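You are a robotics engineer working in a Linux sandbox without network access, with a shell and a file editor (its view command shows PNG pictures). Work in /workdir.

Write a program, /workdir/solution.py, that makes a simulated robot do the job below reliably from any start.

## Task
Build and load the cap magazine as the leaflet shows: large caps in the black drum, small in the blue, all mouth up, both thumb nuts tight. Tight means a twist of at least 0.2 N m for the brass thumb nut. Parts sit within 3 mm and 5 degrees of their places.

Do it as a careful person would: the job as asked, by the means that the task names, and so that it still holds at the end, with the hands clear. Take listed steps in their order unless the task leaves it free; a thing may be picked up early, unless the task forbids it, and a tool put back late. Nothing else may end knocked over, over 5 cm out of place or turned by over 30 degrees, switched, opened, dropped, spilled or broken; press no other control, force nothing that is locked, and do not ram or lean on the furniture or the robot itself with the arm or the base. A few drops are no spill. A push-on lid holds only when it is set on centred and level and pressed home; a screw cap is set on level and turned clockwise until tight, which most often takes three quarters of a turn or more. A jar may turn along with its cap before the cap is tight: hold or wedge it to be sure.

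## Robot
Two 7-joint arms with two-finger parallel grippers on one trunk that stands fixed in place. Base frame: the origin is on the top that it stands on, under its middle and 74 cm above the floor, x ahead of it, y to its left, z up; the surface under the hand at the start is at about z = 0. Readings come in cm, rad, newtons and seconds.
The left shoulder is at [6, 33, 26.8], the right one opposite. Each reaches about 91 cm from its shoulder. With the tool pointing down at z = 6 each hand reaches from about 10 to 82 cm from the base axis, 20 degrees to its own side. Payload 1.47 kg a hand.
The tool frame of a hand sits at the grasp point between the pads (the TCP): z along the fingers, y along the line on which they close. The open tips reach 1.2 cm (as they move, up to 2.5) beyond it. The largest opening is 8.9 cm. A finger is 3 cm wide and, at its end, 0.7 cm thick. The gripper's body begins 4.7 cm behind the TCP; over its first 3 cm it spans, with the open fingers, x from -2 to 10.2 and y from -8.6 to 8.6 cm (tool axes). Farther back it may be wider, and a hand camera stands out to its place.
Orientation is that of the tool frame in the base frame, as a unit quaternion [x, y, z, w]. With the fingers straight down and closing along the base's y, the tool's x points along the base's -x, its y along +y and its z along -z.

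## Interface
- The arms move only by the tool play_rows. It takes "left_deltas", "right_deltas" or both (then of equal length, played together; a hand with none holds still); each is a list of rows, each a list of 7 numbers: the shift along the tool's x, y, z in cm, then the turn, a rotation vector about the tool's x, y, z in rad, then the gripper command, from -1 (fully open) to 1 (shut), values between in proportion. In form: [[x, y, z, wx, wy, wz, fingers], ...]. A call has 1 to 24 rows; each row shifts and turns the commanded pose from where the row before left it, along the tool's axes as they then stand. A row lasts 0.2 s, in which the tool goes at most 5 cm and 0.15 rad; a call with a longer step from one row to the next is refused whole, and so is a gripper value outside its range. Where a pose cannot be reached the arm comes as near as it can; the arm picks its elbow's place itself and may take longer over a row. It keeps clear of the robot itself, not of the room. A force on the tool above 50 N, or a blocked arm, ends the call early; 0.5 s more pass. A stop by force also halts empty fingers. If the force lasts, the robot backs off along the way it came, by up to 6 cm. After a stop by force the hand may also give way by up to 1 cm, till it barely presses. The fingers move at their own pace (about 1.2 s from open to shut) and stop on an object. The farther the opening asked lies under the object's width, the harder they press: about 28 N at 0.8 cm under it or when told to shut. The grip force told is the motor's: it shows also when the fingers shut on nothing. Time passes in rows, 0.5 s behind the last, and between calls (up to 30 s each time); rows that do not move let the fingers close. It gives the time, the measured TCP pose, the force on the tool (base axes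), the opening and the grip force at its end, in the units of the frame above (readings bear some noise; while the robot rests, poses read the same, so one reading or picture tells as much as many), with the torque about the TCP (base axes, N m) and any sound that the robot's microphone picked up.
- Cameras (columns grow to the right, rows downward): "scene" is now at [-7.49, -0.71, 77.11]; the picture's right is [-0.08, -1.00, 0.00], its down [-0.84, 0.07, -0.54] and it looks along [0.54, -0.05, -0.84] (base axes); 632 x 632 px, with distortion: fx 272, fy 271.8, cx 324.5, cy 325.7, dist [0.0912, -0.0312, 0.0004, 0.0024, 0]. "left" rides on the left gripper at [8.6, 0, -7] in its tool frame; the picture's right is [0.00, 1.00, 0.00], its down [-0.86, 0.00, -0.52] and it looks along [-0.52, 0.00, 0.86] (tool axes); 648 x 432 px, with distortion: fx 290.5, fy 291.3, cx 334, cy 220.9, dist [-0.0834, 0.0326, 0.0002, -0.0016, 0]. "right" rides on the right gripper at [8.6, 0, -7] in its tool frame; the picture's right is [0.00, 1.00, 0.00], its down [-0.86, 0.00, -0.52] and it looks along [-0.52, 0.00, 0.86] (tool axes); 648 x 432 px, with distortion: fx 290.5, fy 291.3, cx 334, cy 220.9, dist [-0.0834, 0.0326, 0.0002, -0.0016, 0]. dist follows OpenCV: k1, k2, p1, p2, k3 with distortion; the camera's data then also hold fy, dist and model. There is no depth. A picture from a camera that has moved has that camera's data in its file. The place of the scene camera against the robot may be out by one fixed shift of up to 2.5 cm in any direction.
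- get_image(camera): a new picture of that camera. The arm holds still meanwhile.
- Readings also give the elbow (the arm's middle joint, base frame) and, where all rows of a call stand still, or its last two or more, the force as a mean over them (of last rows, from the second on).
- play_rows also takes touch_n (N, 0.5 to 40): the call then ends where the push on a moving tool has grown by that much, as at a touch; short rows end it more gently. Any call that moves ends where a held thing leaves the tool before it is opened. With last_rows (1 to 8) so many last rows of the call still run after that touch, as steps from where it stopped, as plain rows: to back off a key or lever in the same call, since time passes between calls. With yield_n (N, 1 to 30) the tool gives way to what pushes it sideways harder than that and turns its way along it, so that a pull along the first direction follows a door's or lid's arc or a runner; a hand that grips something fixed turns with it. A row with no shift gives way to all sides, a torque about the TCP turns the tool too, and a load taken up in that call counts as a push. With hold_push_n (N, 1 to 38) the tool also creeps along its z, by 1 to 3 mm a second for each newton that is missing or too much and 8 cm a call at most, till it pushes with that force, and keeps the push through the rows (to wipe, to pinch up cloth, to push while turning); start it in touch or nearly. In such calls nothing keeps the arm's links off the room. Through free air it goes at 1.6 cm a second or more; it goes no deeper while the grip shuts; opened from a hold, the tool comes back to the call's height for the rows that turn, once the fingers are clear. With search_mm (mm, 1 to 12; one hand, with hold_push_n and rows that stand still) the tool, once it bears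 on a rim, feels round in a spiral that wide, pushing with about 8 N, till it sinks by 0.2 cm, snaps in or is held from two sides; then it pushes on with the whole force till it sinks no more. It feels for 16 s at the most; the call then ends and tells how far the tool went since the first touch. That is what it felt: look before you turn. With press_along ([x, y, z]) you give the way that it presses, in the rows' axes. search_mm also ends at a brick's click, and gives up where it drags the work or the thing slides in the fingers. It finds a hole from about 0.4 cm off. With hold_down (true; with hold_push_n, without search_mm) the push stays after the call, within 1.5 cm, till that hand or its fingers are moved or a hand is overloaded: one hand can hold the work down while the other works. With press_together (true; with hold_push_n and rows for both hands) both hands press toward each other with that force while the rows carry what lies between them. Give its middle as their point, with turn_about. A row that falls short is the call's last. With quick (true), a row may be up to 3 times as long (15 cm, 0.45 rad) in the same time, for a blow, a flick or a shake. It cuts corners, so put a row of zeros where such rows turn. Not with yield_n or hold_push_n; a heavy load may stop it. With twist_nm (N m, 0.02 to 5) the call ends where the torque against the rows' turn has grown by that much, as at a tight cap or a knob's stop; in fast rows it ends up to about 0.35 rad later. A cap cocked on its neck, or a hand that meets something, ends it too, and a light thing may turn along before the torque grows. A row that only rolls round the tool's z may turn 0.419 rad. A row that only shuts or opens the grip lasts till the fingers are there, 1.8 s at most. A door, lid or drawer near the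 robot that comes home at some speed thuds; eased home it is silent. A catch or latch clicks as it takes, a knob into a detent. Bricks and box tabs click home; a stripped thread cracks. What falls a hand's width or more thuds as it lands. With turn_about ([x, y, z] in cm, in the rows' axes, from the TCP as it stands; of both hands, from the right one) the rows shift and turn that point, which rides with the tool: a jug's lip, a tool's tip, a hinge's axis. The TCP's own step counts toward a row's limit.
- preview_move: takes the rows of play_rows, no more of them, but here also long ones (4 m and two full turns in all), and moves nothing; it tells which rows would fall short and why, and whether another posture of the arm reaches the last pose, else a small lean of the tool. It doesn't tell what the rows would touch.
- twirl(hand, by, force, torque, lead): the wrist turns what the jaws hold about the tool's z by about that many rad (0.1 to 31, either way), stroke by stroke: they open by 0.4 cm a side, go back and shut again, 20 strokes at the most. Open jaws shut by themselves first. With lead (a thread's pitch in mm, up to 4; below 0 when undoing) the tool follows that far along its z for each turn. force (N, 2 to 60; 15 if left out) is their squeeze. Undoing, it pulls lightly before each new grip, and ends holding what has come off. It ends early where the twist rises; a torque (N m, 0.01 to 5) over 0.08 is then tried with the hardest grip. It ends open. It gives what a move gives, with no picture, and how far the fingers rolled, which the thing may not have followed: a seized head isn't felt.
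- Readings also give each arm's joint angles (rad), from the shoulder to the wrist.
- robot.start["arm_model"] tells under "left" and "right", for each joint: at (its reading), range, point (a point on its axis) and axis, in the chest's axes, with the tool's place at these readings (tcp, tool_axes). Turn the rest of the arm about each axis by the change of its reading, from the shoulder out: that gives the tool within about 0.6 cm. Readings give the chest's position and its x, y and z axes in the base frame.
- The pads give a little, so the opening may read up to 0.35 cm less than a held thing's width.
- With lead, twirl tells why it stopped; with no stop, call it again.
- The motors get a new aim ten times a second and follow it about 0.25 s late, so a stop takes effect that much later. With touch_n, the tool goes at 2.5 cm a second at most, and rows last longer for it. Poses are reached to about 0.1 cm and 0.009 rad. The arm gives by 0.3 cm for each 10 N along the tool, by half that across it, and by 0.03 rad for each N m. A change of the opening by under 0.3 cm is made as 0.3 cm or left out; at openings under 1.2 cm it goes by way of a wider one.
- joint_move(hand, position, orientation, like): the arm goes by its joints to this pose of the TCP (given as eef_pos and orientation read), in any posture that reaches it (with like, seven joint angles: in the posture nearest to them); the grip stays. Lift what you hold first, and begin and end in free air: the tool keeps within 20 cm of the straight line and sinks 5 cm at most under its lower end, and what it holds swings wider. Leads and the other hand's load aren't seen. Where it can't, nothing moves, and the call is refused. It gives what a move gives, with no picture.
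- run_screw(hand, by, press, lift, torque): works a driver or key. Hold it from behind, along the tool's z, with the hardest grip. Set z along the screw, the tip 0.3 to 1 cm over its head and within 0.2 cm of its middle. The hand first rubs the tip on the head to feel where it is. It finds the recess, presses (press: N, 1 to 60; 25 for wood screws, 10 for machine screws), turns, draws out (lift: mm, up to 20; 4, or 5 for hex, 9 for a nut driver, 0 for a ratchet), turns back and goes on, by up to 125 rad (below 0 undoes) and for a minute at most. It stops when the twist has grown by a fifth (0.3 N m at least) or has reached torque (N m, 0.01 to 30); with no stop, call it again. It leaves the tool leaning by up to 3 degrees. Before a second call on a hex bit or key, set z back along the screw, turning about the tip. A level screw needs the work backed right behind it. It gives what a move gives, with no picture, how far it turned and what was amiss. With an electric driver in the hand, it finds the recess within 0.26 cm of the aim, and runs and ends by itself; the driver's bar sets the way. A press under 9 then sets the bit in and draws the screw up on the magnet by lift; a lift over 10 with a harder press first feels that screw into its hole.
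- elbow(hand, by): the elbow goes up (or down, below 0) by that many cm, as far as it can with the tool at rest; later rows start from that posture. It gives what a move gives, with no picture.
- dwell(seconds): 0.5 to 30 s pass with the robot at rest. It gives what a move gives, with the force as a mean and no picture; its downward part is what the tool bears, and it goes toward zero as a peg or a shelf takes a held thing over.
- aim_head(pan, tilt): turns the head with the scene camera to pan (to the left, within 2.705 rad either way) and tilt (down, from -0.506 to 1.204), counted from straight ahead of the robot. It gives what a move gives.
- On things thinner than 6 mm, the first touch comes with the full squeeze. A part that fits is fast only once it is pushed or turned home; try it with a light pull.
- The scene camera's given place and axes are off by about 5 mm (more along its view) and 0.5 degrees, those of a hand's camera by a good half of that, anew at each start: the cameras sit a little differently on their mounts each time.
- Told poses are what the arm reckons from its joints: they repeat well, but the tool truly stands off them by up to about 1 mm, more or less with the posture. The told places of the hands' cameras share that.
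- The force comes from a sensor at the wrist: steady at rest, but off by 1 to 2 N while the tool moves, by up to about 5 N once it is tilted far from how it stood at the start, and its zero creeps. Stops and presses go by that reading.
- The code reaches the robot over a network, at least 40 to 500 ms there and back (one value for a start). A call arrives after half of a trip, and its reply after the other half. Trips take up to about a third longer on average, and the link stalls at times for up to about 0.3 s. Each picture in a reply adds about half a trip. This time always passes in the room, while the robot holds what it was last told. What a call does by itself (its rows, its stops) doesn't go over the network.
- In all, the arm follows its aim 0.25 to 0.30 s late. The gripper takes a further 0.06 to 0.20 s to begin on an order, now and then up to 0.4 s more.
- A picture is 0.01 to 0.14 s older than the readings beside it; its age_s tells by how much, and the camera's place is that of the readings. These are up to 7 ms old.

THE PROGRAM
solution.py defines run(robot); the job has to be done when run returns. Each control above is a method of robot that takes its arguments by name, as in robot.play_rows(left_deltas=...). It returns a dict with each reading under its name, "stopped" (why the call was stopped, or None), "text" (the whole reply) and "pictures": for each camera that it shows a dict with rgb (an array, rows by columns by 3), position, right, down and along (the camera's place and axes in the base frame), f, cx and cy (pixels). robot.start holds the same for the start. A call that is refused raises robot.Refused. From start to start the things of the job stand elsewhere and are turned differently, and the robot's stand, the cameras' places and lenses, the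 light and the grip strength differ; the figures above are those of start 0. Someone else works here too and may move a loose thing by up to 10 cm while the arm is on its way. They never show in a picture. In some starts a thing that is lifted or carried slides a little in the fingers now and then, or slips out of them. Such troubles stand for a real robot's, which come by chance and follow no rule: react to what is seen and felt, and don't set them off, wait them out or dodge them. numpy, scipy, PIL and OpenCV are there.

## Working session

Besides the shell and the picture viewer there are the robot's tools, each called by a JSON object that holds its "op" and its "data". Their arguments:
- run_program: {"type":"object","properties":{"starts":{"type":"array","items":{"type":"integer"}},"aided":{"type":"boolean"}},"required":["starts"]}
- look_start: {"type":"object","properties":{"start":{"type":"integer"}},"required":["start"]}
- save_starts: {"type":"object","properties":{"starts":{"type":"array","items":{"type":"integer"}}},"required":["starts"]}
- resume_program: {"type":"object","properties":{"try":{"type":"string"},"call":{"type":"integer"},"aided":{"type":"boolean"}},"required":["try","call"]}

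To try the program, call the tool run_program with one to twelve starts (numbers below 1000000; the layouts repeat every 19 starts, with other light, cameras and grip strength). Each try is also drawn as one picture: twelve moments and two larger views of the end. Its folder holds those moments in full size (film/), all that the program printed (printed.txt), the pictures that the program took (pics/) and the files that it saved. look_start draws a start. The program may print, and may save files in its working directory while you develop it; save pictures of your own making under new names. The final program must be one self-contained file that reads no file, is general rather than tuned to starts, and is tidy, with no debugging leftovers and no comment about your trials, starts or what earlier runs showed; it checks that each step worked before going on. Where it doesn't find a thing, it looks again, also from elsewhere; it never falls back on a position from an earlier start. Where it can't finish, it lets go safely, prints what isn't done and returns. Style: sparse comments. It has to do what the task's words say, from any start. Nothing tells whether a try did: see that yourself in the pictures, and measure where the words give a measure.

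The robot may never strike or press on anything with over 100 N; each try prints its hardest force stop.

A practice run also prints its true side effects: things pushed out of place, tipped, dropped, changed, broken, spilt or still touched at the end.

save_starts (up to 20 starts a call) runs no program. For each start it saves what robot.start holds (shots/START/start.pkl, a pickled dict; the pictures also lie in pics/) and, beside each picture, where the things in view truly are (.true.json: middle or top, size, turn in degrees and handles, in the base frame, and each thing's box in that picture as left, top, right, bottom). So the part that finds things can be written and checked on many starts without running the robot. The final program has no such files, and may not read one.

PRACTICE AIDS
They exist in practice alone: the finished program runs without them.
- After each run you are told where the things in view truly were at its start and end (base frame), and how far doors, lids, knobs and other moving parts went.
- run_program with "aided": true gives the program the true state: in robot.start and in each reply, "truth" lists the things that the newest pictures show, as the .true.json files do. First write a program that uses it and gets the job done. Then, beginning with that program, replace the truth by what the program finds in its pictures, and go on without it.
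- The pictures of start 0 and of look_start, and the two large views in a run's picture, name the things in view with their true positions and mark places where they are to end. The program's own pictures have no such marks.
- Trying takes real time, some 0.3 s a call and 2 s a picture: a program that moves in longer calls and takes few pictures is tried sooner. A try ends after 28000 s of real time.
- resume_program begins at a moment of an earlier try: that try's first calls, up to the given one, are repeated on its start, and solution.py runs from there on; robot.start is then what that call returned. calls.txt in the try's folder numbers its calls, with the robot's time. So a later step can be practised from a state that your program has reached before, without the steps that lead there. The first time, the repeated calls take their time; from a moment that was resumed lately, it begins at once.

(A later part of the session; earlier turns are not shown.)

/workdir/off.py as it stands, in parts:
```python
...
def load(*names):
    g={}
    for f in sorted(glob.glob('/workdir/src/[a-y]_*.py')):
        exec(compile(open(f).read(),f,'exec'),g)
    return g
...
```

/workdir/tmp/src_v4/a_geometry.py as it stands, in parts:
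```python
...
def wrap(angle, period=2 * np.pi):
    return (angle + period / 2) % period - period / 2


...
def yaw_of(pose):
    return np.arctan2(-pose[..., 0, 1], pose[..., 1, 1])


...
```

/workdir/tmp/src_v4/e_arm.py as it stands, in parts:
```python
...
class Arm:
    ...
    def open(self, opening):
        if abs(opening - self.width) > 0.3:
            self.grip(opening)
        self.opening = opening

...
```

View /workdir/tmp/a.png

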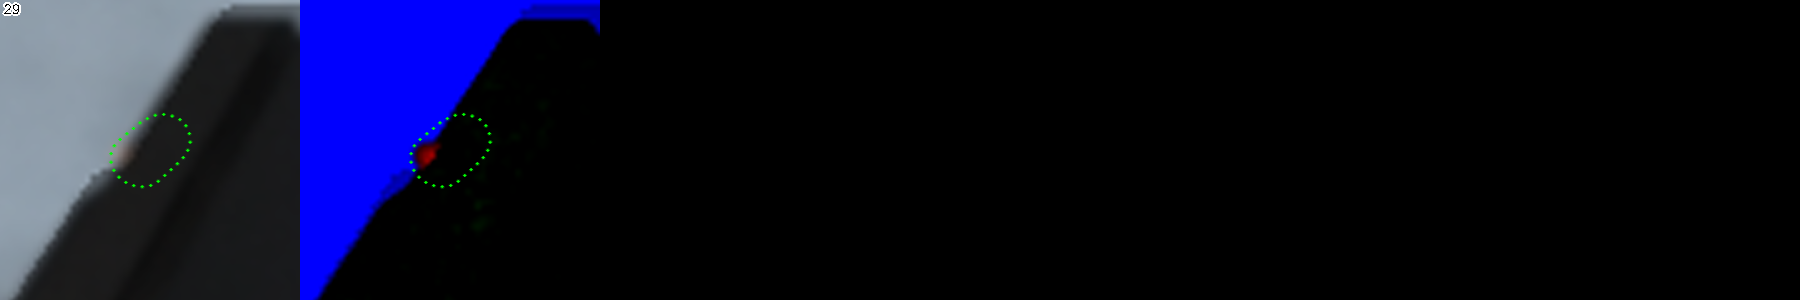

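```bash
cd /workdir && for r in 024_start78 024_start87 023_start58 024_start82; do echo == $r; grep -E "REFUSED|preview|fell|short" runs/$r/log.txt | grep -v "all rows\|reach their\|TROUBLE" | sed 's/^\[[0-9]*\] //' | cut -c1-330 | sort | uniq -c | sort -rn | head -8; done; grep -m3 preview runs/024_start78/log.txt
```

```text
== 024_start78
     26 joint_move REFUSED it found no way there; nothing moved
     17 preview every row is in reach
      1 t=453.8 play_rows l n=4  [ 22.06 -25.97   7.18] yaw -26.8 tilt 0.1 w=3.64 gf=0.2 F=[-0.1, -0.1, -0.2] q=[0.6, 0.9, 0.9, 1.5, -0.8, 1.1, -1.9]  {'left hand out of reach, approached as far as the arm can': 'row 1 (row 1: the arm would meet the other arm; short by 0.6 cm and 0.105 rad)'}
      1 t=452.5 play_rows l n=5  [ 22.01 -25.99   7.3 ] yaw -25.9 tilt 0.1 w=3.64 gf=0.1 F=[-0.1, 0.2, -0.1] q=[0.6, 0.9, 0.9, 1.5, -0.8, 1.1, -1.9]  {'left hand out of reach, approached as far as the arm can': 'row 2 (row 2: the arm would meet the other arm; short by 0.0 cm and 0.07 rad)'}
      1 t=449.1 play_rows l n=6 {'touch_n': 5} [ 22.01 -25.89   6.08] yaw -14.6 tilt 0.0 w=3.64 gf=0.1 F=[0.2, 0.0, 0.0] q=[0.9, 0.7, 0.5, 1.6, -0.4, 0.9, -1.8]  {'left hand out of reach, approached as far as the arm can': 'row 1 (row 1: the arm would meet the other arm; short by 0.5 cm and 0.0 rad)'}
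      1 t=448.1 play_rows l n=2  [ 21.99 -25.89   6.07] yaw -14.7 tilt 0.1 w=3.64 gf=0.0 F=[0.2, 0.2, -0.1] q=[0.9, 0.7, 0.5, 1.6, -0.4, 0.9, -1.8]  {'left hand out of reach, approached as far as the arm can': 'row 1 (row 1: the arm would meet the other arm; short by 1.0 cm and 0.0 rad)'}
      1 t=446.7 play_rows l n=2  [ 21.99 -25.76   7.42] yaw -14.1 tilt 0.3 w=3.64 gf=0.1 F=[-0.1, 0.0, 0.0] q=[0.9, 0.7, 0.5, 1.6, -0.4, 1.0, -1.8]  {'left hand out of reach, approached as far as the arm can': 'row 1 (row 1: the arm would meet the other arm; short by 0.3 cm and 0.017 rad)'}
      1 t=435.1 play_rows l n=16  [ 22.35 -23.92   8.17] yaw 107.2 tilt 0.2 w=3.64 gf=0.0 F=[0.0, 0.1, 0.0] q=[0.8, 0.7, 0.6, 1.7, -0.5, 1.0, 0.3]  {'left hand out of reach, approached as far as the arm can': 'row 1 (row 1: the arm would meet the other arm; short by 0.2 cm and 0.14 rad)'}
== 024_start87
     28 joint_move REFUSED it found no way there; nothing moved
     17 preview every row is in reach
      1 t=772.2 play_rows l n=4  [ 15.27 -16.96   9.11] yaw -4.4 tilt 0.3 w=3.53 gf=0.1 F=[-0.5, -0.5, -0.3] q=[0.9, 0.3, 0.5, 2.1, -0.2, 0.8, -1.7]  {'left hand out of reach, approached as far as the arm can': 'row 1 (row 1: the arm would meet the other arm; short by 1.1 cm and 0.105 rad)'}
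      1 t=771.1 play_rows l n=2  [ 15.27 -16.97   9.12] yaw -4.8 tilt 0.3 w=3.53 gf=0.0 F=[-0.5, -0.5, -0.3] q=[0.9, 0.3, 0.5, 2.1, -0.2, 0.8, -1.7]  {'left hand out of reach, approached as far as the arm can': 'row 1 (row 1: the arm would meet the other arm; short by 2.6 cm and 0.14 rad)'}
      1 t=770.1 play_rows l n=24  [ 15.28 -16.94   9.08] yaw -4.8 tilt 0.1 w=3.53 gf=0.0 F=[-0.7, -1.0, -0.4] q=[0.9, 0.3, 0.5, 2.1, -0.2, 0.8, -1.7]  {'left hand out of reach, approached as far as the arm can': 'row 24 (row 24: the arm would meet the other arm; short by 0.9 cm and 0.052 rad)'}
      1 t=741.6 play_rows l n=7  [ 15.45 -17.14   9.14] yaw -47.5 tilt 0.4 w=3.53 gf=0.1 F=[-0.4, -0.4, -0.4] q=[1.0, 0.3, 0.4, 2.1, -0.2, 0.8, -2.5]  {'left hand out of reach, approached as far as the arm can': 'row 5 (row 5: the arm would meet the other arm; short by 1.2 cm and 0.087 rad)'}
      1 t=700.5 play_rows l n=9  [ 15.74 -17.2   10.07] yaw -47.8 tilt 0.3 w=3.53 gf=0.0 F=[-0.6, -0.4, -0.4] q=[0.9, 0.3, 0.5, 2.0, -0.2, 0.8, -2.4]  {'left hand out of reach, approached as far as the arm can': 'row 1 (row 1: the arm would meet the other arm; short by 0.5 cm and 0.14 rad)'}
      1 t=698.8 play_rows l n=6  [ 15.74 -17.2   10.07] yaw -47.8 tilt 0.3 w=3.53 gf=0.1 F=[-0.8, -0.3, -0.2] q=[0.9, 0.3, 0.5, 2.0, -0.2, 0.8, -2.4]  {'left hand out of reach, approached as far as the arm can': 'row 1 (row 1: the arm would meet the other arm; short by 0.8 cm and 0.122 rad)'}
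== 023_start58
     14 preview every row is in reach
== 024_start82
      7 preview every row is in reach
[27] preview every row is in reach
[41] preview every row is in reach
[58] preview every row is in reach
```

```bash
cd /workdir && awk '/=== fill thumb nut/{c++} c>=1' runs/024_start78/log.txt | head -50 | cut -c1-300
```

```text
=== fill thumb nut [35.02 -7.34  4.6 ] yaw -0.0 tilt 0.0
  plan thumb nut [ 22.02 -26.01   0.9 ] ('left', np.float64(4.11), '[ 22.02 -26.01   3.09] yaw 105.0 tilt 0.0', '')
  plan thumb nut [ 19.42 -33.19   0.9 ] ('right', np.float64(10.42), '[ 20.7  -33.19   3.05] yaw 180.0 tilt 31.5', 'RESCUE w 2.70')
[257] t=354.2 joint_move r n=0  [ 20.05 -60.66  39.1 ] yaw 116.7 tilt 0.3 w=3.33 gf=0.1 F=[0.3, -0.2, -0.3] q=[-1.1, -0.5, -0.0, 2.1, 0.0, 1.6, 0.0]  
[258] t=355.8 play_rows l n=1  [20.1  60.65 38.97] yaw -117.1 tilt 0.2 w=3.64 gf=0.2 F=[0.1, 0.2, -0.1] q=[-1.1, -0.5, -0.0, 2.1, -0.0, 1.6, 0.0]  
[259] t=359.4 joint_move l n=0  [36.93 33.04 39.01] yaw -180.0 tilt 0.1 w=3.64 gf=0.1 F=[0.0, 0.2, -0.2] q=[-0.0, -0.5, 0.0, 2.1, 0.0, 1.6, -0.0]  
[260] joint_move REFUSED it found no way there; nothing moved
[261] t=363.7 play_rows l n=17  [ 22.45 -23.69   8.68] yaw 108.0 tilt 0.1 w=3.64 gf=0.1 F=[0.0, 0.0, -0.1] q=[0.8, 0.7, 0.6, 1.7, -0.5, 1.0, 0.3]  {'left hand out of reach, approached as far as the arm can': 'row 16 (row 16: the arm would meet the other arm; short by 2.7 cm and 0.052 rad)'}
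  TROUBLE in go: the arm fell short
  plan thumb nut [ 22.02 -26.01   0.9 ] ('left', np.float64(2.69), '[ 22.02 -26.01   3.09] yaw 135.0 tilt 0.0', '')
  plan thumb nut [ 19.42 -33.19   0.9 ] ('left', np.float64(10.36), '[ 20.65 -32.86   3.05] yaw -165.0 tilt 31.5', 'RESCUE w 2.70')
[262] t=365.1 play_rows l n=5  [ 22.49 -23.74   8.54] yaw 108.6 tilt 0.2 w=3.64 gf=0.1 F=[0.0, 0.2, 0.1] q=[0.8, 0.7, 0.6, 1.7, -0.5, 1.0, 0.3]  {'left hand out of reach, approached as far as the arm can': 'row 1 (row 1: the arm would meet the other arm; short by 0.6 cm and 0.105 rad)'}
  TROUBLE in go: the arm fell short
  plan thumb nut [ 22.02 -26.01   0.9 ] ('left', np.float64(2.71), '[ 22.02 -26.01   3.09] yaw 75.0 tilt 0.0', '')
  plan thumb nut [ 19.42 -33.19   0.9 ] ('left', np.float64(10.36), '[ 20.65 -32.86   3.05] yaw -165.0 tilt 31.5', 'RESCUE w 2.70')
[263] t=366.5 play_rows l n=6  [ 22.48 -23.74   8.55] yaw 108.6 tilt 0.1 w=3.64 gf=0.1 F=[-0.1, 0.2, 0.0] q=[0.8, 0.7, 0.6, 1.7, -0.5, 1.0, 0.3]  {'left hand out of reach, approached as far as the arm can': 'row 1 (row 1: the arm would meet the other arm; short by 0.5 cm and 0.122 rad)'}
  TROUBLE in go: the arm fell short
  plan thumb nut [ 22.02 -26.01   0.9 ] ('left', np.float64(2.79), '[ 22.02 -26.01   3.09] yaw 165.0 tilt 0.0', '')
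  plan thumb nut [ 19.42 -33.19   0.9 ] ('left', np.float64(10.36), '[ 20.65 -32.86   3.05] yaw -165.0 tilt 31.5', 'RESCUE w 2.70')
[264] joint_move REFUSED it found no way there; nothing moved
[265] t=368.1 play_rows l n=2  [ 22.49 -23.74   8.55] yaw 108.6 tilt 0.1 w=3.64 gf=0.0 F=[-0.1, 0.2, -0.1] q=[0.8, 0.7, 0.6, 1.7, -0.5, 1.0, 0.3]  {'left hand out of reach, approached as far as the arm can': 'row 1 (row 1: the arm would meet the other arm; short by 1.5 cm and 0.0 rad)'}
[266] joint_move REFUSED it found no way there; nothing moved
[267] t=369.1 play_rows l n=3  [ 22.49 -23.74   8.55] yaw 108.6 tilt 0.2 w=3.64 gf=0.0 F=[0.0, 0.2, -0.1] q=[0.8, 0.7, 0.6, 1.7, -0.5, 1.0, 0.3]  {'left hand out of reach, approached as far as the arm can': 'row 1 (row 1: the arm would meet the other arm; short by 3.0 cm and 0.0 rad)'}
[268] joint_move REFUSED it found no way there; nothing moved
[269] t=370.3 play_rows l n=9  [ 22.48 -23.74   8.55] yaw 108.6 tilt 0.1 w=3.64 gf=0.1 F=[-0.1, 0.0, -0.1] q=[0.8, 0.7, 0.6, 1.7, -0.5, 1.0, 0.3]  {'left hand out of reach, approached as far as the arm can': 'row 1 (row 1: the arm would meet the other arm; short by 0.3 cm and 0.122 rad)'}
  TROUBLE in go: the arm fell short
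  plan thumb nut [ 22.02 -26.01   0.9 ] ('left', np.float64(2.9), '[ 22.02 -26.01   3.09] yaw -165.0 tilt 0.0', '')
  plan thumb nut [ 19.42 -33.19   0.9 ] ('left', np.float64(10.36), '[ 20.65 -32.86   3.05] yaw -165.0 tilt 31.5', 'RESCUE w 2.70')
[270] joint_move REFUSED it found no way there; nothing moved
[271] t=371.9 play_rows l n=2  [ 22.48 -23.74   8.55] yaw 108.6 tilt 0.1 w=3.64 gf=0.1 F=[0.0, 0.1, 0.0] q=[0.8, 0.7, 0.6, 1.7, -0.5, 1.0, 0.3]  {'left hand out of reach, approached as far as the arm can': 'row 1 (row 1: the arm would meet the other arm; short by 1.5 cm and 0.0 rad)'}
[272] joint_move REFUSED it found no way there; nothing moved
[273] t=373.0 play_rows l n=3  [ 22.48 -23.74   8.55] yaw 108.6 tilt 0.1 w=3.64 gf=0.0 F=[0.1, 0.2, 0.0] q=[0.8, 0.7, 0.6, 1.7, -0.5, 1.0, 0.3]  {'left hand out of reach, approached as far as the arm can': 'row 1 (row 1: the arm would meet the other arm; short by 3.0 cm and 0.0 rad)'}
[274] joint_move REFUSED it found no way there; nothing moved
[275] t=374.2 play_rows l n=12  [ 22.49 -23.74   8.55] yaw 108.6 tilt 0.1 w=3.64 gf=0.1 F=[0.0, 0.1, -0.1] q=[0.8, 0.7, 0.6, 1.7, -0.5, 1.0, 0.3]  {'left hand out of reach, approached as far as the arm can': 'row 1 (row 1: the arm would meet the other arm; short by 0.2 cm and 0.14 rad)'}
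  TROUBLE in go: the arm fell short
  plan thumb nut [ 22.02 -26.01   0.9 ] ('left', np.float64(3.0), '[ 22.02 -26.01   3.09] yaw -135.0 tilt 0.0', '')
  plan thumb nut [ 19.42 -33.19   0.9 ] ('left', np.float64(10.36), '[ 20.65 -32.86   3.05] yaw -165.0 tilt 31.5', 'RESCUE w 2.70')
[276] joint_move REFUSED it found no way there; nothing moved
[277] t=375.8 play_rows l n=2  [ 22.48 -23.74   8.55] yaw 108.6 tilt 0.1 w=3.64 gf=0.0 F=[0.0, 0.1, -0.1] q=[0.8, 0.7, 0.6, 1.7, -0.5, 1.0, 0.3]  {'left hand out of reach, approached as far as the arm can': 'row 1 (row 1: the arm would meet the other arm; short by 1.5 cm and 0.0 rad)'}
[278] joint_move REFUSED it found no way there; nothing moved
[279] t=376.8 play_rows l n=3  [ 22.48 -23.74   8.55] yaw 108.6 tilt 0.1 w=3.64 gf=0.1 F=[0.0, 0.1, -0.1] q=[0.8, 0.7, 0.6, 1.7, -0.5, 1.0, 0.3]  {'left hand out of reach, approached as far as the arm can': 'row 1 (row 1: the arm would meet the other arm; short by 3.0 cm and 0.0 rad)'}
[280] joint_move REFUSED it found no way there; nothing moved
[281] t=378.0 play_rows l n=16  [ 22.49 -23.74   8.55] yaw 108.6 tilt 0.2 w=3.64 gf=0.1 F=[0.1, 0.0, -0.2] q=[0.8, 0.7, 0.6, 1.7, -0.5, 1.0, 0.3]  {'left hand out of reach, approached as far as the arm can': 'row 1 (row 1: the arm would meet the other arm; short by 0.2 cm and 0.14 rad)'}
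  TROUBLE in go: the arm fell short
  plan thumb nut [ 22.02 -26.01   0.9 ] ('left', np.float64(3.02), '[ 22.02 -26.01   3.09] yaw -15.0 tilt 0.0', '')
  plan thumb nut [ 19.42 -33.19   0.9 ] ('left', np.float64(10.36), '[ 20.65 -32.86   3.05] yaw -165.0 tilt 31.5', 'RESCUE w 2.70')
[282] t=382.8 joint_move l n=0  [36.88 33.06 39.02] yaw -179.9 tilt 0.3 w=3.64 gf=0.0 F=[0.0, 0.0, -0.3] q=[0.0, -0.5, -0.0, 2.1, -0.0, 1.6, 0.0]  
[283] joint_move REFUSED it found no way there; nothing moved
[284] t=388.6 play_rows l n=24  [ 22.4  -23.67   8.74] yaw -7.5 tilt 0.3 w=3.64 gf=0.1 F=[-0.1, -0.3, 0.1] q=[0.9, 0.6, 0.5, 1.7, -0.3, 0.9, -1.8]  
[285] t=389.4 play_rows l n=2  [ 21.94 -25.64   7.72] yaw -13.9 tilt 0.3 w=3.64 gf=0.1 F=[-0.1, 0.3, -0.7] q=[0.9, 0.7, 0.5, 1.6, -0.4, 0.9, -1.9]  {'left hand out of reach, approached as far as the arm can': 'row 1 (row 1: the arm would meet the other arm; short by 0.5 cm and 0.017 rad)'}
```

```bash
cd /workdir && python - <<'E'
import pickle,re,collections,glob
P=pickle.load(open(glob.glob('runs/016*/probes.pkl')[0],'rb'))
c=collections.Counter(re.sub(r'-?[0-9.]+','N',p[5]) for p in P)
for t,n in c.most_common(12): print(n,t,'\n')
E
grep -n "robot's body" runs/02[34]*/log.txt | head -3 | cut -c1-420
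```

```text
117 every row is in reach 

29 right hand would fall short: row N (row N: the arm would meet the robot's body; short by N cm and N rad; no clear posture reaches the last pose from here) 

16 left hand would fall short: row N (row N: the arm would meet the other arm; short by N cm and N rad; no clear posture reaches the last pose from here) 

14 left hand would fall short: row N (row N: the arm would meet the robot's body; short by N cm and N rad; no clear posture reaches the last pose from here) 

8 right hand would fall short: row N (row N: the arm would meet the robot's body; short by N cm and N rad; no clear posture reaches the last pose from here; it does with the tool turned by [N, N, N] rad about the base axes) 

6 left hand would fall short: row N (row N: the arm would meet the robot's body; short by N cm and N rad; another posture of the arm reaches the last pose) 

6 left hand would fall short: row N (row N: the arm would meet the other arm; short by N cm and N rad; another posture of the arm reaches the last pose) 

5 left hand would fall short: row N (row N: the arm would meet the robot's body; short by N cm and N rad; no clear posture reaches the last pose from here; it does with the tool turned by [N, N, N] rad about the base axes) 

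4 right hand would fall short: row N (row N: joint N, N at its end (N is at the shoulder); short by N cm and N rad; no clear posture reaches the last pose from here) 

4 right hand would fall short: row N (row N: joint N at its end (N is at the shoulder); short by N cm and N rad; no clear posture reaches the last pose from here) 

3 right hand would fall short: row N (row N: the arm would meet the robot's body; short by N cm and N rad; another posture of the arm reaches the last pose) 

2 left hand would fall short: row N (row N: the arm would meet the other arm; short by N cm and N rad; no clear posture reaches the last pose from here; it does with the tool turned by [N, N, N] rad about the base axes) 
```

```bash
cd /workdir && cat > tmp/turns.py <<'E'
import sys; sys.path.insert(0,'/workdir')
from off import *
for d in sorted(glob.glob('runs/02[034]_*')+glob.glob('runs/018*')):
    try: S=pickle.load(open(d+'/states.pkl','rb'))
    except: continue
    out={}
    for n,s in S.items():
        for t in s['truth'] or []:
            if 'drum' in t['name'] and any(k==t['name'] for k,p in s['mounted']):
                y=round(float(np.degrees(wrap(np.radians(t['yaw']-90)-yaw_of(s['bench']),np.pi/3))),1)
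                o=out.setdefault(t['name'],[])
                if not o or abs(o[-1][1]-y)>.4: o.append((n,y))
    print(d[5:],out)
E
python tmp/turns.py; python -c "
import pickle;S=pickle.load(open('/workdir/runs/024_start86/states.pkl','rb'));print(list(S.values())[30]['truth'][:3])"
```

```text
018_start7 {'black drum': [(66, -1.0)], 'blue drum': [(80, 1.0)]}
020_start50 {'black drum': [(54, 0.2), (83, 1.2), (160, 0.2)], 'blue drum': [(68, 0.2), (239, -0.8), (275, 0.2)]}
020_start53 {'black drum': [(46, -0.8), (75, 0.2)], 'blue drum': [(60, 0.2), (168, -0.8), (215, 0.2)]}
023_start54 {'black drum': [(40, 0.1)], 'blue drum': [(54, 0.1), (218, -0.9)]}
023_start57 {'black drum': [(173, -0.0), (231, 2.0), (246, -0.0)], 'blue drum': [(187, -0.0)]}
023_start58 {'black drum': [(50, 1.0), (110, 0.0)], 'blue drum': [(64, 0.0)]}
023_start65 {'black drum': [(46, 0.8), (93, -0.2)], 'blue drum': [(78, -0.2)]}
024_start78 {'black drum': [(37, 0.0), (140, 1.0)], 'blue drum': [(52, 0.0), (155, 4.0), (178, 2.0), (192, 1.0), (220, 2.0), (234, 1.0)]}
024_start79 {'black drum': [(50, 0.1)], 'blue drum': [(64, 1.1), (195, 0.1), (209, 1.1), (226, 0.1)]}
024_start80 {'black drum': [(34, -0.4), (78, -1.4), (93, -0.4), (121, 0.6)], 'blue drum': [(48, -0.4), (209, 0.6)]}
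024_start82 {'black drum': [(43, 0.9), (132, -0.1)], 'blue drum': [(58, -0.1)]}
024_start85 {'black drum': [(47, 0.0)], 'blue drum': [(61, -1.0), (210, 0.0), (224, -1.0), (238, 0.0)]}
024_start86 {'black drum': [(39, 0.2), (68, 2.2), (111, 1.2), (126, 0.2)], 'blue drum': [(53, 1.2), (173, -0.8), (187, 1.2), (202, -2.8), (217, 6.2), (224, 5.2), (239, -4.8), (311, -3.8), (365, -1.8)]}
024_start87 {'black drum': [(74, -0.0), (121, 1.0), (136, -0.0), (178, 1.0)], 'blue drum': [(91, -0.0)]}
024_start90 {'black drum': [(44, 0.7)], 'blue drum': [(59, -1.3)]}
024_start93 {'black drum': [(38, 0.8), (97, -0.2), (111, 0.8), (139, -0.2)], 'blue drum': [(52, -0.2)]}
024_start94 {'black drum': [(37, 0.1), (124, 1.1)], 'blue drum': [(51, 0.1), (167, -0.9), (211, 0.1)]}
[{'name': 'black drum', 'centre': [35.0, -2.4, 2.7], 'size': [9.8, 9.8, 2.6], 'yaw': 30.0, 'tilt': 0, 'foot_top_z': [1.4, 4.0]}, {'name': 'large weld cap', 'centre': [27.8, -2.9, 1.0], 'size': [1.6, 1.6, 2.0], 'yaw': -138.0, 'tilt': 0, 'foot_top_z': [0.0, 2.0]}, {'name': 'large weld cap', 'centre': [31.9, -4.2, 2.7], 'size': [1.6, 1.6, 2.0], 'yaw': -130.0, 'tilt': 0, 'foot_top_z': [1.7, 3.7]}]
```

```bash
cd /workdir && awk '/=== fill small cap/{c++} c>=1' runs/024_start86/log.txt | grep -v "^\[.*\(picture\|preview\|joint_move\)" | grep -v "absorb\|  plan" | cut -c1-190 | head -70
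```

```text
=== fill small cap [35.09 -9.97  1.9 ] yaw 89.8 tilt 0.0
  examine small cap [21.92 -5.33  0.  ] yaw -0.0 tilt 0.0 0.78 moved 0.06 TRUE small weld cap d=[-0.12 -0.07 -0.  ] dyaw 0.0 tilt 0
[162] t=239.5 play_rows r n=2  [21.99 -5.28  4.91] yaw -75.2 tilt 0.1 w=2.21 gf=0.1 F=[0.2, -0.3, 0.0] q=[1.0, -0.1, 0.0, 2.8, 0.0, 0.5, -0.8]  
[164] t=241.0 play_rows r n=4 {'touch_n': 5} [22.01 -5.33  3.11] yaw -74.7 tilt 0.2 w=2.21 gf=0.0 F=[0.5, 0.0, 0.0] q=[1.0, -0.0, 0.0, 2.8, 0.0, 0.4, -0.8]  
[165] t=242.2 play_rows r n=1  [22.01 -5.32  3.11] yaw -74.7 tilt 0.2 w=1.29 gf=21.2 F=[0.3, 0.1, -0.2] q=[1.0, -0.0, 0.0, 2.8, 0.0, 0.4, -0.8]  
[166] t=243.5 play_rows r n=3  [21.98 -5.3   7.46] yaw -74.7 tilt 0.3 w=1.29 gf=21.2 F=[0.3, -0.1, -0.1] q=[1.0, -0.2, 0.0, 2.8, 0.0, 0.6, -0.8]  
[167] t=245.2 play_rows r n=5  [ 35.2  -10.04   7.99] yaw -90.0 tilt 0.3 w=1.29 gf=21.4 F=[0.2, -0.3, -0.2] q=[0.8, -0.1, -0.2, 2.6, -0.0, 0.6, -0.9]  
  held small cap fit shift [0. 0. 0.] 0.0 TRUE small weld cap d=[ 0.06 -0.06  0.02] dyaw 0.0 tilt 1
[169] t=246.7 play_rows r n=2 {'touch_n': 5} [35.1  -9.87  6.27] yaw -90.0 tilt 0.3 w=1.29 gf=21.8 F=[0.2, -0.6, 0.3] q=[0.8, -0.0, -0.2, 2.6, 0.0, 0.5, -0.9]  
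[170] t=248.1 play_rows r n=4 {'touch_n': 5} [35.14 -9.99  5.44] yaw -90.0 tilt 0.3 w=1.29 gf=21.1 F=[-0.5, 0.0, 0.9] q=[0.8, 0.0, -0.2, 2.6, 0.0, 0.5, -0.9]  
[171] t=249.3 play_rows r n=1  [35.15 -9.99  5.44] yaw -89.4 tilt 0.3 w=2.21 gf=0.1 F=[0.3, -0.4, 0.1] q=[0.8, 0.0, -0.2, 2.6, 0.0, 0.5, -0.9]  
[172] t=250.7 play_rows r n=4  [35.14 -9.96 10.12] yaw -89.4 tilt 0.3 w=2.21 gf=0.0 F=[0.1, 0.0, -0.7] q=[0.8, -0.1, -0.1, 2.6, -0.0, 0.7, -0.9]  
  confirm True ['TRUE small weld cap d=[-0.09 -0.03  0.  ] dyaw 0.0 tilt 0'] []
=== fill small cap [ 38.2  -11.78   1.9 ] yaw 29.8 tilt 0.0
  examine small cap [23.03 -9.54  0.  ] yaw -0.0 tilt 0.0 0.73 moved 0.12 TRUE small weld cap d=[-0.23 -0.16 -0.  ] dyaw 0.0 tilt 0
[176] t=254.6 play_rows r n=2  [23.03 -9.58  4.95] yaw -119.7 tilt 0.0 w=2.21 gf=0.0 F=[0.9, -0.5, -0.3] q=[0.9, -0.2, 0.0, 2.9, 0.0, 0.5, -0.1]  
[178] t=256.1 play_rows r n=4 {'touch_n': 5} [23.2  -9.49  3.12] yaw -120.3 tilt 0.0 w=2.21 gf=0.0 F=[0.3, 0.1, -0.2] q=[0.9, -0.1, 0.0, 2.9, 0.0, 0.4, -0.1]  
[179] t=257.3 play_rows r n=1  [23.21 -9.49  3.11] yaw -120.3 tilt 0.0 w=1.29 gf=21.6 F=[0.2, -0.1, 0.0] q=[0.9, -0.1, 0.0, 2.9, 0.0, 0.4, -0.1]  
[180] t=258.6 play_rows r n=3  [23.22 -9.44  7.44] yaw -120.3 tilt 0.1 w=1.29 gf=21.0 F=[-0.2, 0.1, -0.6] q=[0.9, -0.3, 0.0, 2.9, 0.0, 0.6, -0.1]  
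[181] t=261.1 play_rows r n=8  [ 38.31 -11.79   7.95] yaw -150.5 tilt 0.3 w=1.29 gf=21.0 F=[0.6, 0.2, -0.3] q=[0.7, -0.0, -0.1, 2.5, -0.0, 0.6, 0.1]  
  held small cap fit shift [0. 0. 0.] 0.0 TRUE small weld cap d=[-0.17 -0.13  0.06] dyaw 0.0 tilt 1
[183] t=262.6 play_rows r n=2 {'touch_n': 5} [ 38.33 -11.77   6.23] yaw -150.5 tilt 0.2 w=1.29 gf=20.8 F=[0.2, 0.3, -0.9] q=[0.7, 0.0, -0.1, 2.5, 0.0, 0.6, 0.1]  
[184] t=264.0 play_rows r n=4 {'touch_n': 5} [ 38.36 -11.62   5.51] yaw -150.5 tilt 0.2 w=1.29 gf=21.4 F=[0.6, -0.2, -0.1] q=[0.7, 0.1, -0.1, 2.5, 0.0, 0.5, 0.1]  
[185] t=265.2 play_rows r n=1  [ 38.35 -11.63   5.49] yaw -150.5 tilt 0.3 w=2.21 gf=0.1 F=[0.3, -0.2, 0.0] q=[0.7, 0.1, -0.1, 2.5, 0.0, 0.5, 0.1]  
[186] t=266.7 play_rows r n=4  [ 38.26 -11.7   10.15] yaw -150.5 tilt 0.2 w=2.21 gf=0.0 F=[0.0, -0.3, -0.3] q=[0.7, -0.1, -0.1, 2.5, -0.0, 0.7, 0.1]  
  confirm True ['TRUE small weld cap d=[-0.1   0.08  0.  ] dyaw 0.0 tilt 0'] []
=== fill small cap [ 31.96 -11.76   1.9 ] yaw 149.8 tilt 0.0
  examine small cap [ 18.24 -11.33   0.  ] yaw -0.0 tilt 0.0 0.79 moved 0.09 TRUE small weld cap d=[-0.04  0.03 -0.  ] dyaw 0.0 tilt 0
[190] t=270.9 play_rows r n=2  [ 18.29 -11.33   4.92] yaw 179.7 tilt 0.2 w=2.21 gf=0.1 F=[0.1, -0.1, 0.2] q=[1.0, -0.4, 0.0, 3.0, -0.0, 0.5, 1.1]  
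[192] t=272.4 play_rows r n=4 {'touch_n': 5} [ 18.34 -11.23   3.15] yaw -179.8 tilt 0.3 w=2.21 gf=0.0 F=[0.3, -0.1, 0.0] q=[1.1, -0.3, 0.0, 3.0, 0.0, 0.4, 1.0]  
[193] t=273.6 play_rows r n=1  [ 18.34 -11.24   3.13] yaw -179.8 tilt 0.2 w=1.29 gf=21.9 F=[0.3, -0.2, -0.3] q=[1.1, -0.3, 0.0, 3.0, 0.0, 0.4, 1.0]  
[194] t=274.9 play_rows r n=3  [ 18.29 -11.26   7.43] yaw -179.8 tilt 0.3 w=1.29 gf=22.3 F=[0.5, 0.3, -0.7] q=[1.0, -0.5, 0.0, 3.0, 0.0, 0.6, 1.0]  
[195] t=276.6 play_rows r n=5  [ 32.1  -11.77   7.99] yaw 149.9 tilt 0.4 w=1.29 gf=22.4 F=[0.4, -0.3, -0.4] q=[0.8, -0.2, -0.1, 2.7, -0.0, 0.6, 1.2]  
  held small cap fit shift [0. 0. 0.] 0.0 TRUE small weld cap d=[-0.02 -0.03  0.04] dyaw 0.0 tilt 0
[197] t=278.0 play_rows r n=2 {'touch_n': 5} [ 31.97 -11.81   6.26] yaw 149.9 tilt 0.6 w=1.29 gf=22.4 F=[0.0, 0.1, -0.4] q=[0.8, -0.1, -0.1, 2.7, -0.0, 0.5, 1.2]  
[198] t=279.5 play_rows r n=4 {'touch_n': 5} [ 32.09 -11.7    5.77] yaw 150.5 tilt 0.3 w=1.29 gf=22.6 F=[0.0, -0.5, 0.3] q=[0.8, -0.1, -0.1, 2.7, -0.0, 0.5, 1.2] STOP stopped in row 4 (right
[199] t=287.5 play_rows r n=1 {'hold_push_n': 8, 'search_mm': 4} [ 32.15 -11.79   5.44] yaw 149.9 tilt 0.4 w=1.29 gf=21.9 F=[0.7, -0.7, 0.8] q=[0.8, -0.1, -0.1, 2.7, -0.0, 0.5, 1.2] STOP sto
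[200] t=288.6 play_rows r n=1  [ 32.14 -11.78   5.45] yaw 149.9 tilt 0.4 w=2.21 gf=0.2 F=[0.2, -0.1, 0.2] q=[0.8, -0.1, -0.1, 2.7, -0.0, 0.5, 1.2]  
[201] t=290.0 play_rows r n=4  [ 32.14 -11.75  10.14] yaw 149.9 tilt 0.4 w=2.21 gf=0.0 F=[0.6, -0.2, -0.1] q=[0.7, -0.2, -0.1, 2.7, -0.0, 0.7, 1.2]  
  confirm True ['TRUE small weld cap d=[-0.06  0.06  0.  ] dyaw 0.0 tilt 0'] []
=== fill small cap [ 38.19 -15.38   1.9 ] yaw -30.2 tilt 0.0
  examine small cap [ 13.05 -15.65   0.  ] yaw -0.0 tilt 0.0 0.78 moved 0.12 TRUE small weld cap d=[-0.05 -0.05 -0.  ] dyaw 0.0 tilt 0
[205] t=295.1 play_rows r n=3  [ 13.26 -15.46   5.25] yaw -120.0 tilt 23.1 w=2.21 gf=0.1 F=[0.1, -0.5, -1.1] q=[1.2, -0.3, -0.1, 2.9, 0.0, 0.9, 0.1]  
[207] t=296.6 play_rows r n=4 {'touch_n': 5} [ 13.09 -15.5    3.56] yaw -120.1 tilt 23.0 w=2.21 gf=0.0 F=[-0.3, -0.7, -1.3] q=[1.2, -0.2, -0.0, 2.9, 0.0, 0.9, 0.1]  
[208] t=298.0 play_rows r n=1  [ 13.11 -15.52   3.55] yaw -120.1 tilt 23.0 w=1.29 gf=21.0 F=[-0.1, -0.3, -1.0] q=[1.2, -0.2, -0.0, 2.9, 0.0, 0.9, 0.1]  
[209] t=299.2 play_rows r n=3  [ 13.11 -15.54   7.75] yaw -120.1 tilt 23.0 w=1.29 gf=21.4 F=[0.0, -0.1, -1.3] q=[1.2, -0.4, -0.0, 2.9, 0.0, 1.0, 0.1]  
[210] t=302.4 play_rows r n=11  [ 38.23 -15.28   8.53] yaw -60.1 tilt 23.0 w=1.29 gf=21.1 F=[-1.3, -2.0, -0.6] q=[0.9, -0.0, -0.3, 2.5, -0.6, 0.8, -1.0]  
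  held small cap fit shift [0. 0. 0.] 0.0 TRUE small weld cap d=[ 0.09 -0.12  0.02] dyaw 0.0 tilt 1
[212] t=303.9 play_rows r n=2 {'touch_n': 5} [ 38.23 -15.23   6.66] yaw -60.3 tilt 23.0 w=1.29 gf=20.9 F=[-1.1, -1.9, -1.2] q=[0.9, 0.0, -0.3, 2.5, -0.6, 0.7, -0.9]  
[213] t=305.4 play_rows r n=4 {'touch_n': 5} [ 38.23 -15.32   6.22] yaw -60.3 tilt 23.0 w=1.29 gf=21.5 F=[-0.8, -1.6, -0.6] q=[0.9, 0.0, -0.3, 2.5, -0.6, 0.7, -0.9] STOP stopped in row 4 (ri
[214] t=322.8 play_rows r n=1 {'hold_push_n': 8, 'search_mm': 4} [ 38.24 -15.02   5.82] yaw -59.1 tilt 23.5 w=1.23 gf=20.5 F=[4.3, -9.5, 5.9] q=[0.9, 0.1, -0.2, 2.5, -0.6, 0.7, -0.9]  {'the 
[215] t=324.4 play_rows r n=1  [ 38.25 -15.02   5.83] yaw -59.0 tilt 23.5 w=2.21 gf=0.0 F=[-1.1, -2.2, -0.2] q=[0.9, 0.1, -0.2, 2.5, -0.6, 0.7, -0.9]  
[216] t=325.9 play_rows r n=4  [ 37.94 -14.74  10.35] yaw -58.5 tilt 22.9 w=2.21 gf=0.1 F=[-1.2, -1.9, -0.4] q=[0.9, -0.1, -0.2, 2.5, -0.6, 0.8, -1.0]  
[220] t=329.3 play_rows r n=3 {'touch_n': 5} [ 38.62 -15.14   5.87] yaw -148.3 tilt 31.4 w=2.6 gf=0.1 F=[0.3, 0.7, -1.8] q=[0.5, 0.4, -0.0, 2.1, -0.0, 1.2, -0.0]  
[221] t=330.6 play_rows r n=1  [ 38.62 -15.11   5.9 ] yaw -148.3 tilt 31.2 w=1.29 gf=22.1 F=[-0.5, 1.5, -0.6] q=[0.5, 0.4, -0.0, 2.1, -0.0, 1.2, -0.0]  
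[222] t=331.8 play_rows r n=1  [ 38.57 -15.21   5.9 ] yaw -148.3 tilt 31.2 w=2.21 gf=0.1 F=[-0.1, 0.8, -2.0] q=[0.5, 0.4, -0.0, 2.1, -0.0, 1.2, -0.0]  
[223] t=333.2 play_rows r n=4  [ 38.6  -15.12  10.56] yaw -148.3 tilt 31.3 w=2.21 gf=0.0 F=[0.1, 0.1, -1.9] q=[0.5, 0.3, -0.0, 2.0, -0.0, 1.4, -0.0]  
  steadied TRUE small weld cap d=[0.11 0.28 0.1 ] dyaw 0.0 tilt 13
  confirm True ['TRUE small weld cap d=[0.01 0.28 0.1 ] dyaw 0.0 tilt 8'] []
=== fill small cap [ 31.95 -15.36   1.9 ] yaw -150.2 tilt 0.0
  examine small cap [ 28.43 -42.76   0.  ] yaw -0.0 tilt 0.0 0.76 moved 0.24 TRUE small weld cap d=[-0.13  0.06 -0.  ] dyaw 0.0 tilt 0
[227] t=338.6 play_rows r n=2  [ 28.74 -42.88   5.2 ] yaw 149.9 tilt 11.6 w=2.21 gf=0.1 F=[0.8, 0.7, -0.2] q=[-0.4, -0.2, -0.0, 2.8, 0.0, 0.7, 0.1]  
[229] t=340.0 play_rows r n=4 {'touch_n': 5} [ 28.71 -42.89   3.43] yaw 149.9 tilt 11.6 w=2.21 gf=0.0 F=[0.6, 0.6, 0.1] q=[-0.4, -0.2, -0.0, 2.9, 0.0, 0.7, 0.1]  
[230] t=341.3 play_rows r n=1  [ 28.71 -42.89   3.43] yaw 149.9 tilt 11.6 w=1.29 gf=20.7 F=[0.5, 0.4, 0.2] q=[-0.4, -0.2, -0.0, 2.9, 0.0, 0.7, 0.1]  
[231] t=342.6 play_rows r n=3  [ 28.71 -42.88   7.55] yaw 149.9 tilt 11.6 w=1.29 gf=21.0 F=[0.5, 0.6, -1.0] q=[-0.4, -0.3, -0.0, 2.8, 0.0, 0.8, 0.1]  
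[232] t=345.9 play_rows r n=9  [ 32.1  -15.23   8.26] yaw -150.2 tilt 11.3 w=1.29 gf=20.7 F=[0.4, 0.0, -0.9] q=[0.2, -0.1, 0.4, 2.6, 0.1, 0.9, 0.0]  
  held small cap fit shift [0. 0. 0.] 0.0 TRUE small weld cap d=[-0.13 -0.1   0.07] dyaw 0.0 tilt 0
[234] t=347.4 play_rows r n=2 {'touch_n': 5} [ 32.24 -15.25   6.53] yaw -150.1 tilt 11.7 w=1.29 gf=21.1 F=[0.1, 0.1, -1.0] q=[0.2, -0.1, 0.4, 2.6, 0.1, 0.8, 0.0]  
[235] t=348.9 play_rows r n=4 {'touch_n': 5} [ 32.31 -15.19   6.08] yaw -150.1 tilt 11.7 w=1.29 gf=20.5 F=[0.1, 0.1, -0.9] q=[0.2, -0.0, 0.4, 2.6, 0.0, 0.8, 0.0] STOP stopped in row 4 (right
[236] t=366.3 play_rows r n=1 {'hold_push_n': 8, 'search_mm': 4} [ 31.82 -15.05   5.68] yaw -149.4 tilt 11.3 w=1.23 gf=20.9 F=[-0.4, 0.0, 7.5] q=[0.2, -0.0, 0.4, 2.6, 0.0, 0.8, 0.0]  {'the r
```

```bash
cd /workdir && for d in runs/02[034]_*; do echo $d $(grep -c "out of reach" $d/log.txt) $(grep -c REFUSED $d/log.txt); done; grep -h "out of reach" runs/02[034]_start{50,53,54,57,65,79,80,85,86,90,93,94}/log.txt 2>/dev/null| cut -c1-330 | head -12
```

```text
runs/020_start50 4 3
runs/020_start53 4 1
runs/023_start54 0 0
runs/023_start57 0 0
runs/023_start58 0 0
runs/023_start65 0 0
runs/024_start78 35 26
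runs/024_start79 4 5
runs/024_start80 0 0
runs/024_start82 0 0
runs/024_start85 0 0
runs/024_start86 0 0
runs/024_start87 9 28
runs/024_start90 0 0
runs/024_start93 0 0
runs/024_start94 0 0
[26] t=54.7 play_rows r n=8  [ 7.49 11.18 22.31] yaw -1.0 tilt 33.6 w=8.88 gf=0.1 F=[0.6, -0.5, 0.5] q=[1.0, 0.0, 0.3, 2.1, 0.6, 1.3, -2.1]  {'right hand out of reach, approached as far as the arm can': 'row 7 (row 7: the arm would meet the other arm; short by 1.4 cm and 0.017 rad)'}
[27] t=55.7 play_rows r n=5  [ 7.54 11.15 22.32] yaw -1.1 tilt 33.6 w=8.88 gf=0.0 F=[0.5, -0.6, 0.4] q=[1.0, 0.0, 0.3, 2.1, 0.6, 1.3, -2.1]  {'right hand out of reach, approached as far as the arm can': 'row 1 (row 1: the arm would meet the other arm; short by 1.3 cm and 0.14 rad)'}
[28] t=56.9 play_rows r n=2  [ 7.55 11.13 22.47] yaw -1.1 tilt 33.6 w=8.88 gf=0.0 F=[0.8, -0.4, 0.1] q=[1.0, 0.0, 0.3, 2.1, 0.6, 1.3, -2.1]  {'right hand out of reach, approached as far as the arm can': 'row 1 (row 1: the arm would meet the other arm; short by 1.3 cm and 0.0 rad)'}
[34] t=68.6 play_rows r n=8  [15.49 17.11 20.9 ] yaw -179.9 tilt 8.7 w=8.88 gf=0.0 F=[0.3, -0.1, 0.0] q=[1.2, 0.2, 0.2, 1.9, 0.1, 1.1, 1.3]  {'right hand out of reach, approached as far as the arm can': 'row 4 (row 4: the arm would meet the other arm; short by 2.0 cm and 0.035 rad)'}
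[121] t=199.5 play_rows l n=2  [15.95 28.46 10.48] yaw 165.2 tilt 31.6 w=2.48 gf=0.0 F=[0.0, -0.4, 0.0] q=[0.3, -0.6, 0.0, 3.0, 0.0, 1.4, 0.1]  {'left hand out of reach, approached as far as the arm can': "row 1 (row 1: the arm would meet the robot's body; short by 2.6 cm and 0.0 rad)"}
[122] t=201.1 play_rows l n=5  [15.95 28.46 10.49] yaw 165.2 tilt 31.6 w=2.48 gf=0.2 F=[0.0, -0.4, 0.0] q=[0.3, -0.6, 0.0, 3.0, 0.0, 1.4, 0.1]  {'left hand out of reach, approached as far as the arm can': "row 1 (row 1: the arm would meet the robot's body; short by 0.6 cm and 0.14 rad)"}
[123] t=202.6 play_rows l n=8  [15.95 28.46 10.49] yaw 165.2 tilt 31.6 w=2.48 gf=0.0 F=[-0.1, -0.1, 0.2] q=[0.3, -0.6, 0.0, 3.0, 0.0, 1.4, 0.1]  {'left hand out of reach, approached as far as the arm can': "row 1 (row 1: the arm would meet the robot's body; short by 0.4 cm and 0.122 rad)"}
[124] t=204.8 play_rows l n=12  [15.84 28.22  9.72] yaw 143.1 tilt 33.9 w=2.48 gf=0.0 F=[-0.2, -0.1, 0.0] q=[0.5, -0.5, 0.1, 2.9, -0.0, 1.3, -0.1]  {'left hand out of reach, approached as far as the arm can': "row 4 (row 4: the arm would meet the robot's body; short by 0.2 cm and 0.105 rad)"}
[27] t=61.6 play_rows l n=8  [ 16.96 -18.16  22.19] yaw 1.2 tilt 33.6 w=8.89 gf=0.0 F=[-0.4, 0.1, 0.1] q=[0.9, 0.4, 0.3, 1.7, 0.5, 1.4, -2.1]  {'left hand out of reach, approached as far as the arm can': 'row 7 (row 7: the arm would meet the other arm; short by 1.4 cm and 0.017 rad)'}
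[28] t=62.8 play_rows l n=3  [ 16.77 -18.01  22.16] yaw 1.9 tilt 33.6 w=8.89 gf=0.1 F=[-0.2, 0.5, -0.2] q=[0.9, 0.3, 0.3, 1.7, 0.5, 1.4, -2.1]  {'left hand out of reach, approached as far as the arm can': 'row 1 (row 1: the arm would meet the other arm; short by 3.8 cm and 0.105 rad)'}
[30] t=64.2 play_rows l n=2  [ 16.78 -18.02  23.06] yaw 1.9 tilt 33.6 w=8.89 gf=0.0 F=[-0.3, -0.1, -0.1] q=[0.9, 0.3, 0.3, 1.7, 0.5, 1.4, -2.1]  {'left hand out of reach, approached as far as the arm can': 'row 1 (row 1: the arm would meet the other arm; short by 2.1 cm and 0.0 rad)'}
[32] t=65.7 play_rows l n=3  [ 16.78 -18.04  23.07] yaw 1.9 tilt 33.6 w=8.89 gf=0.0 F=[-0.1, 0.0, 0.1] q=[0.9, 0.3, 0.3, 1.7, 0.5, 1.4, -2.1]  {'left hand out of reach, approached as far as the arm can': 'row 1 (row 1: the arm would meet the other arm; short by 3.0 cm and 0.0 rad)'}
```

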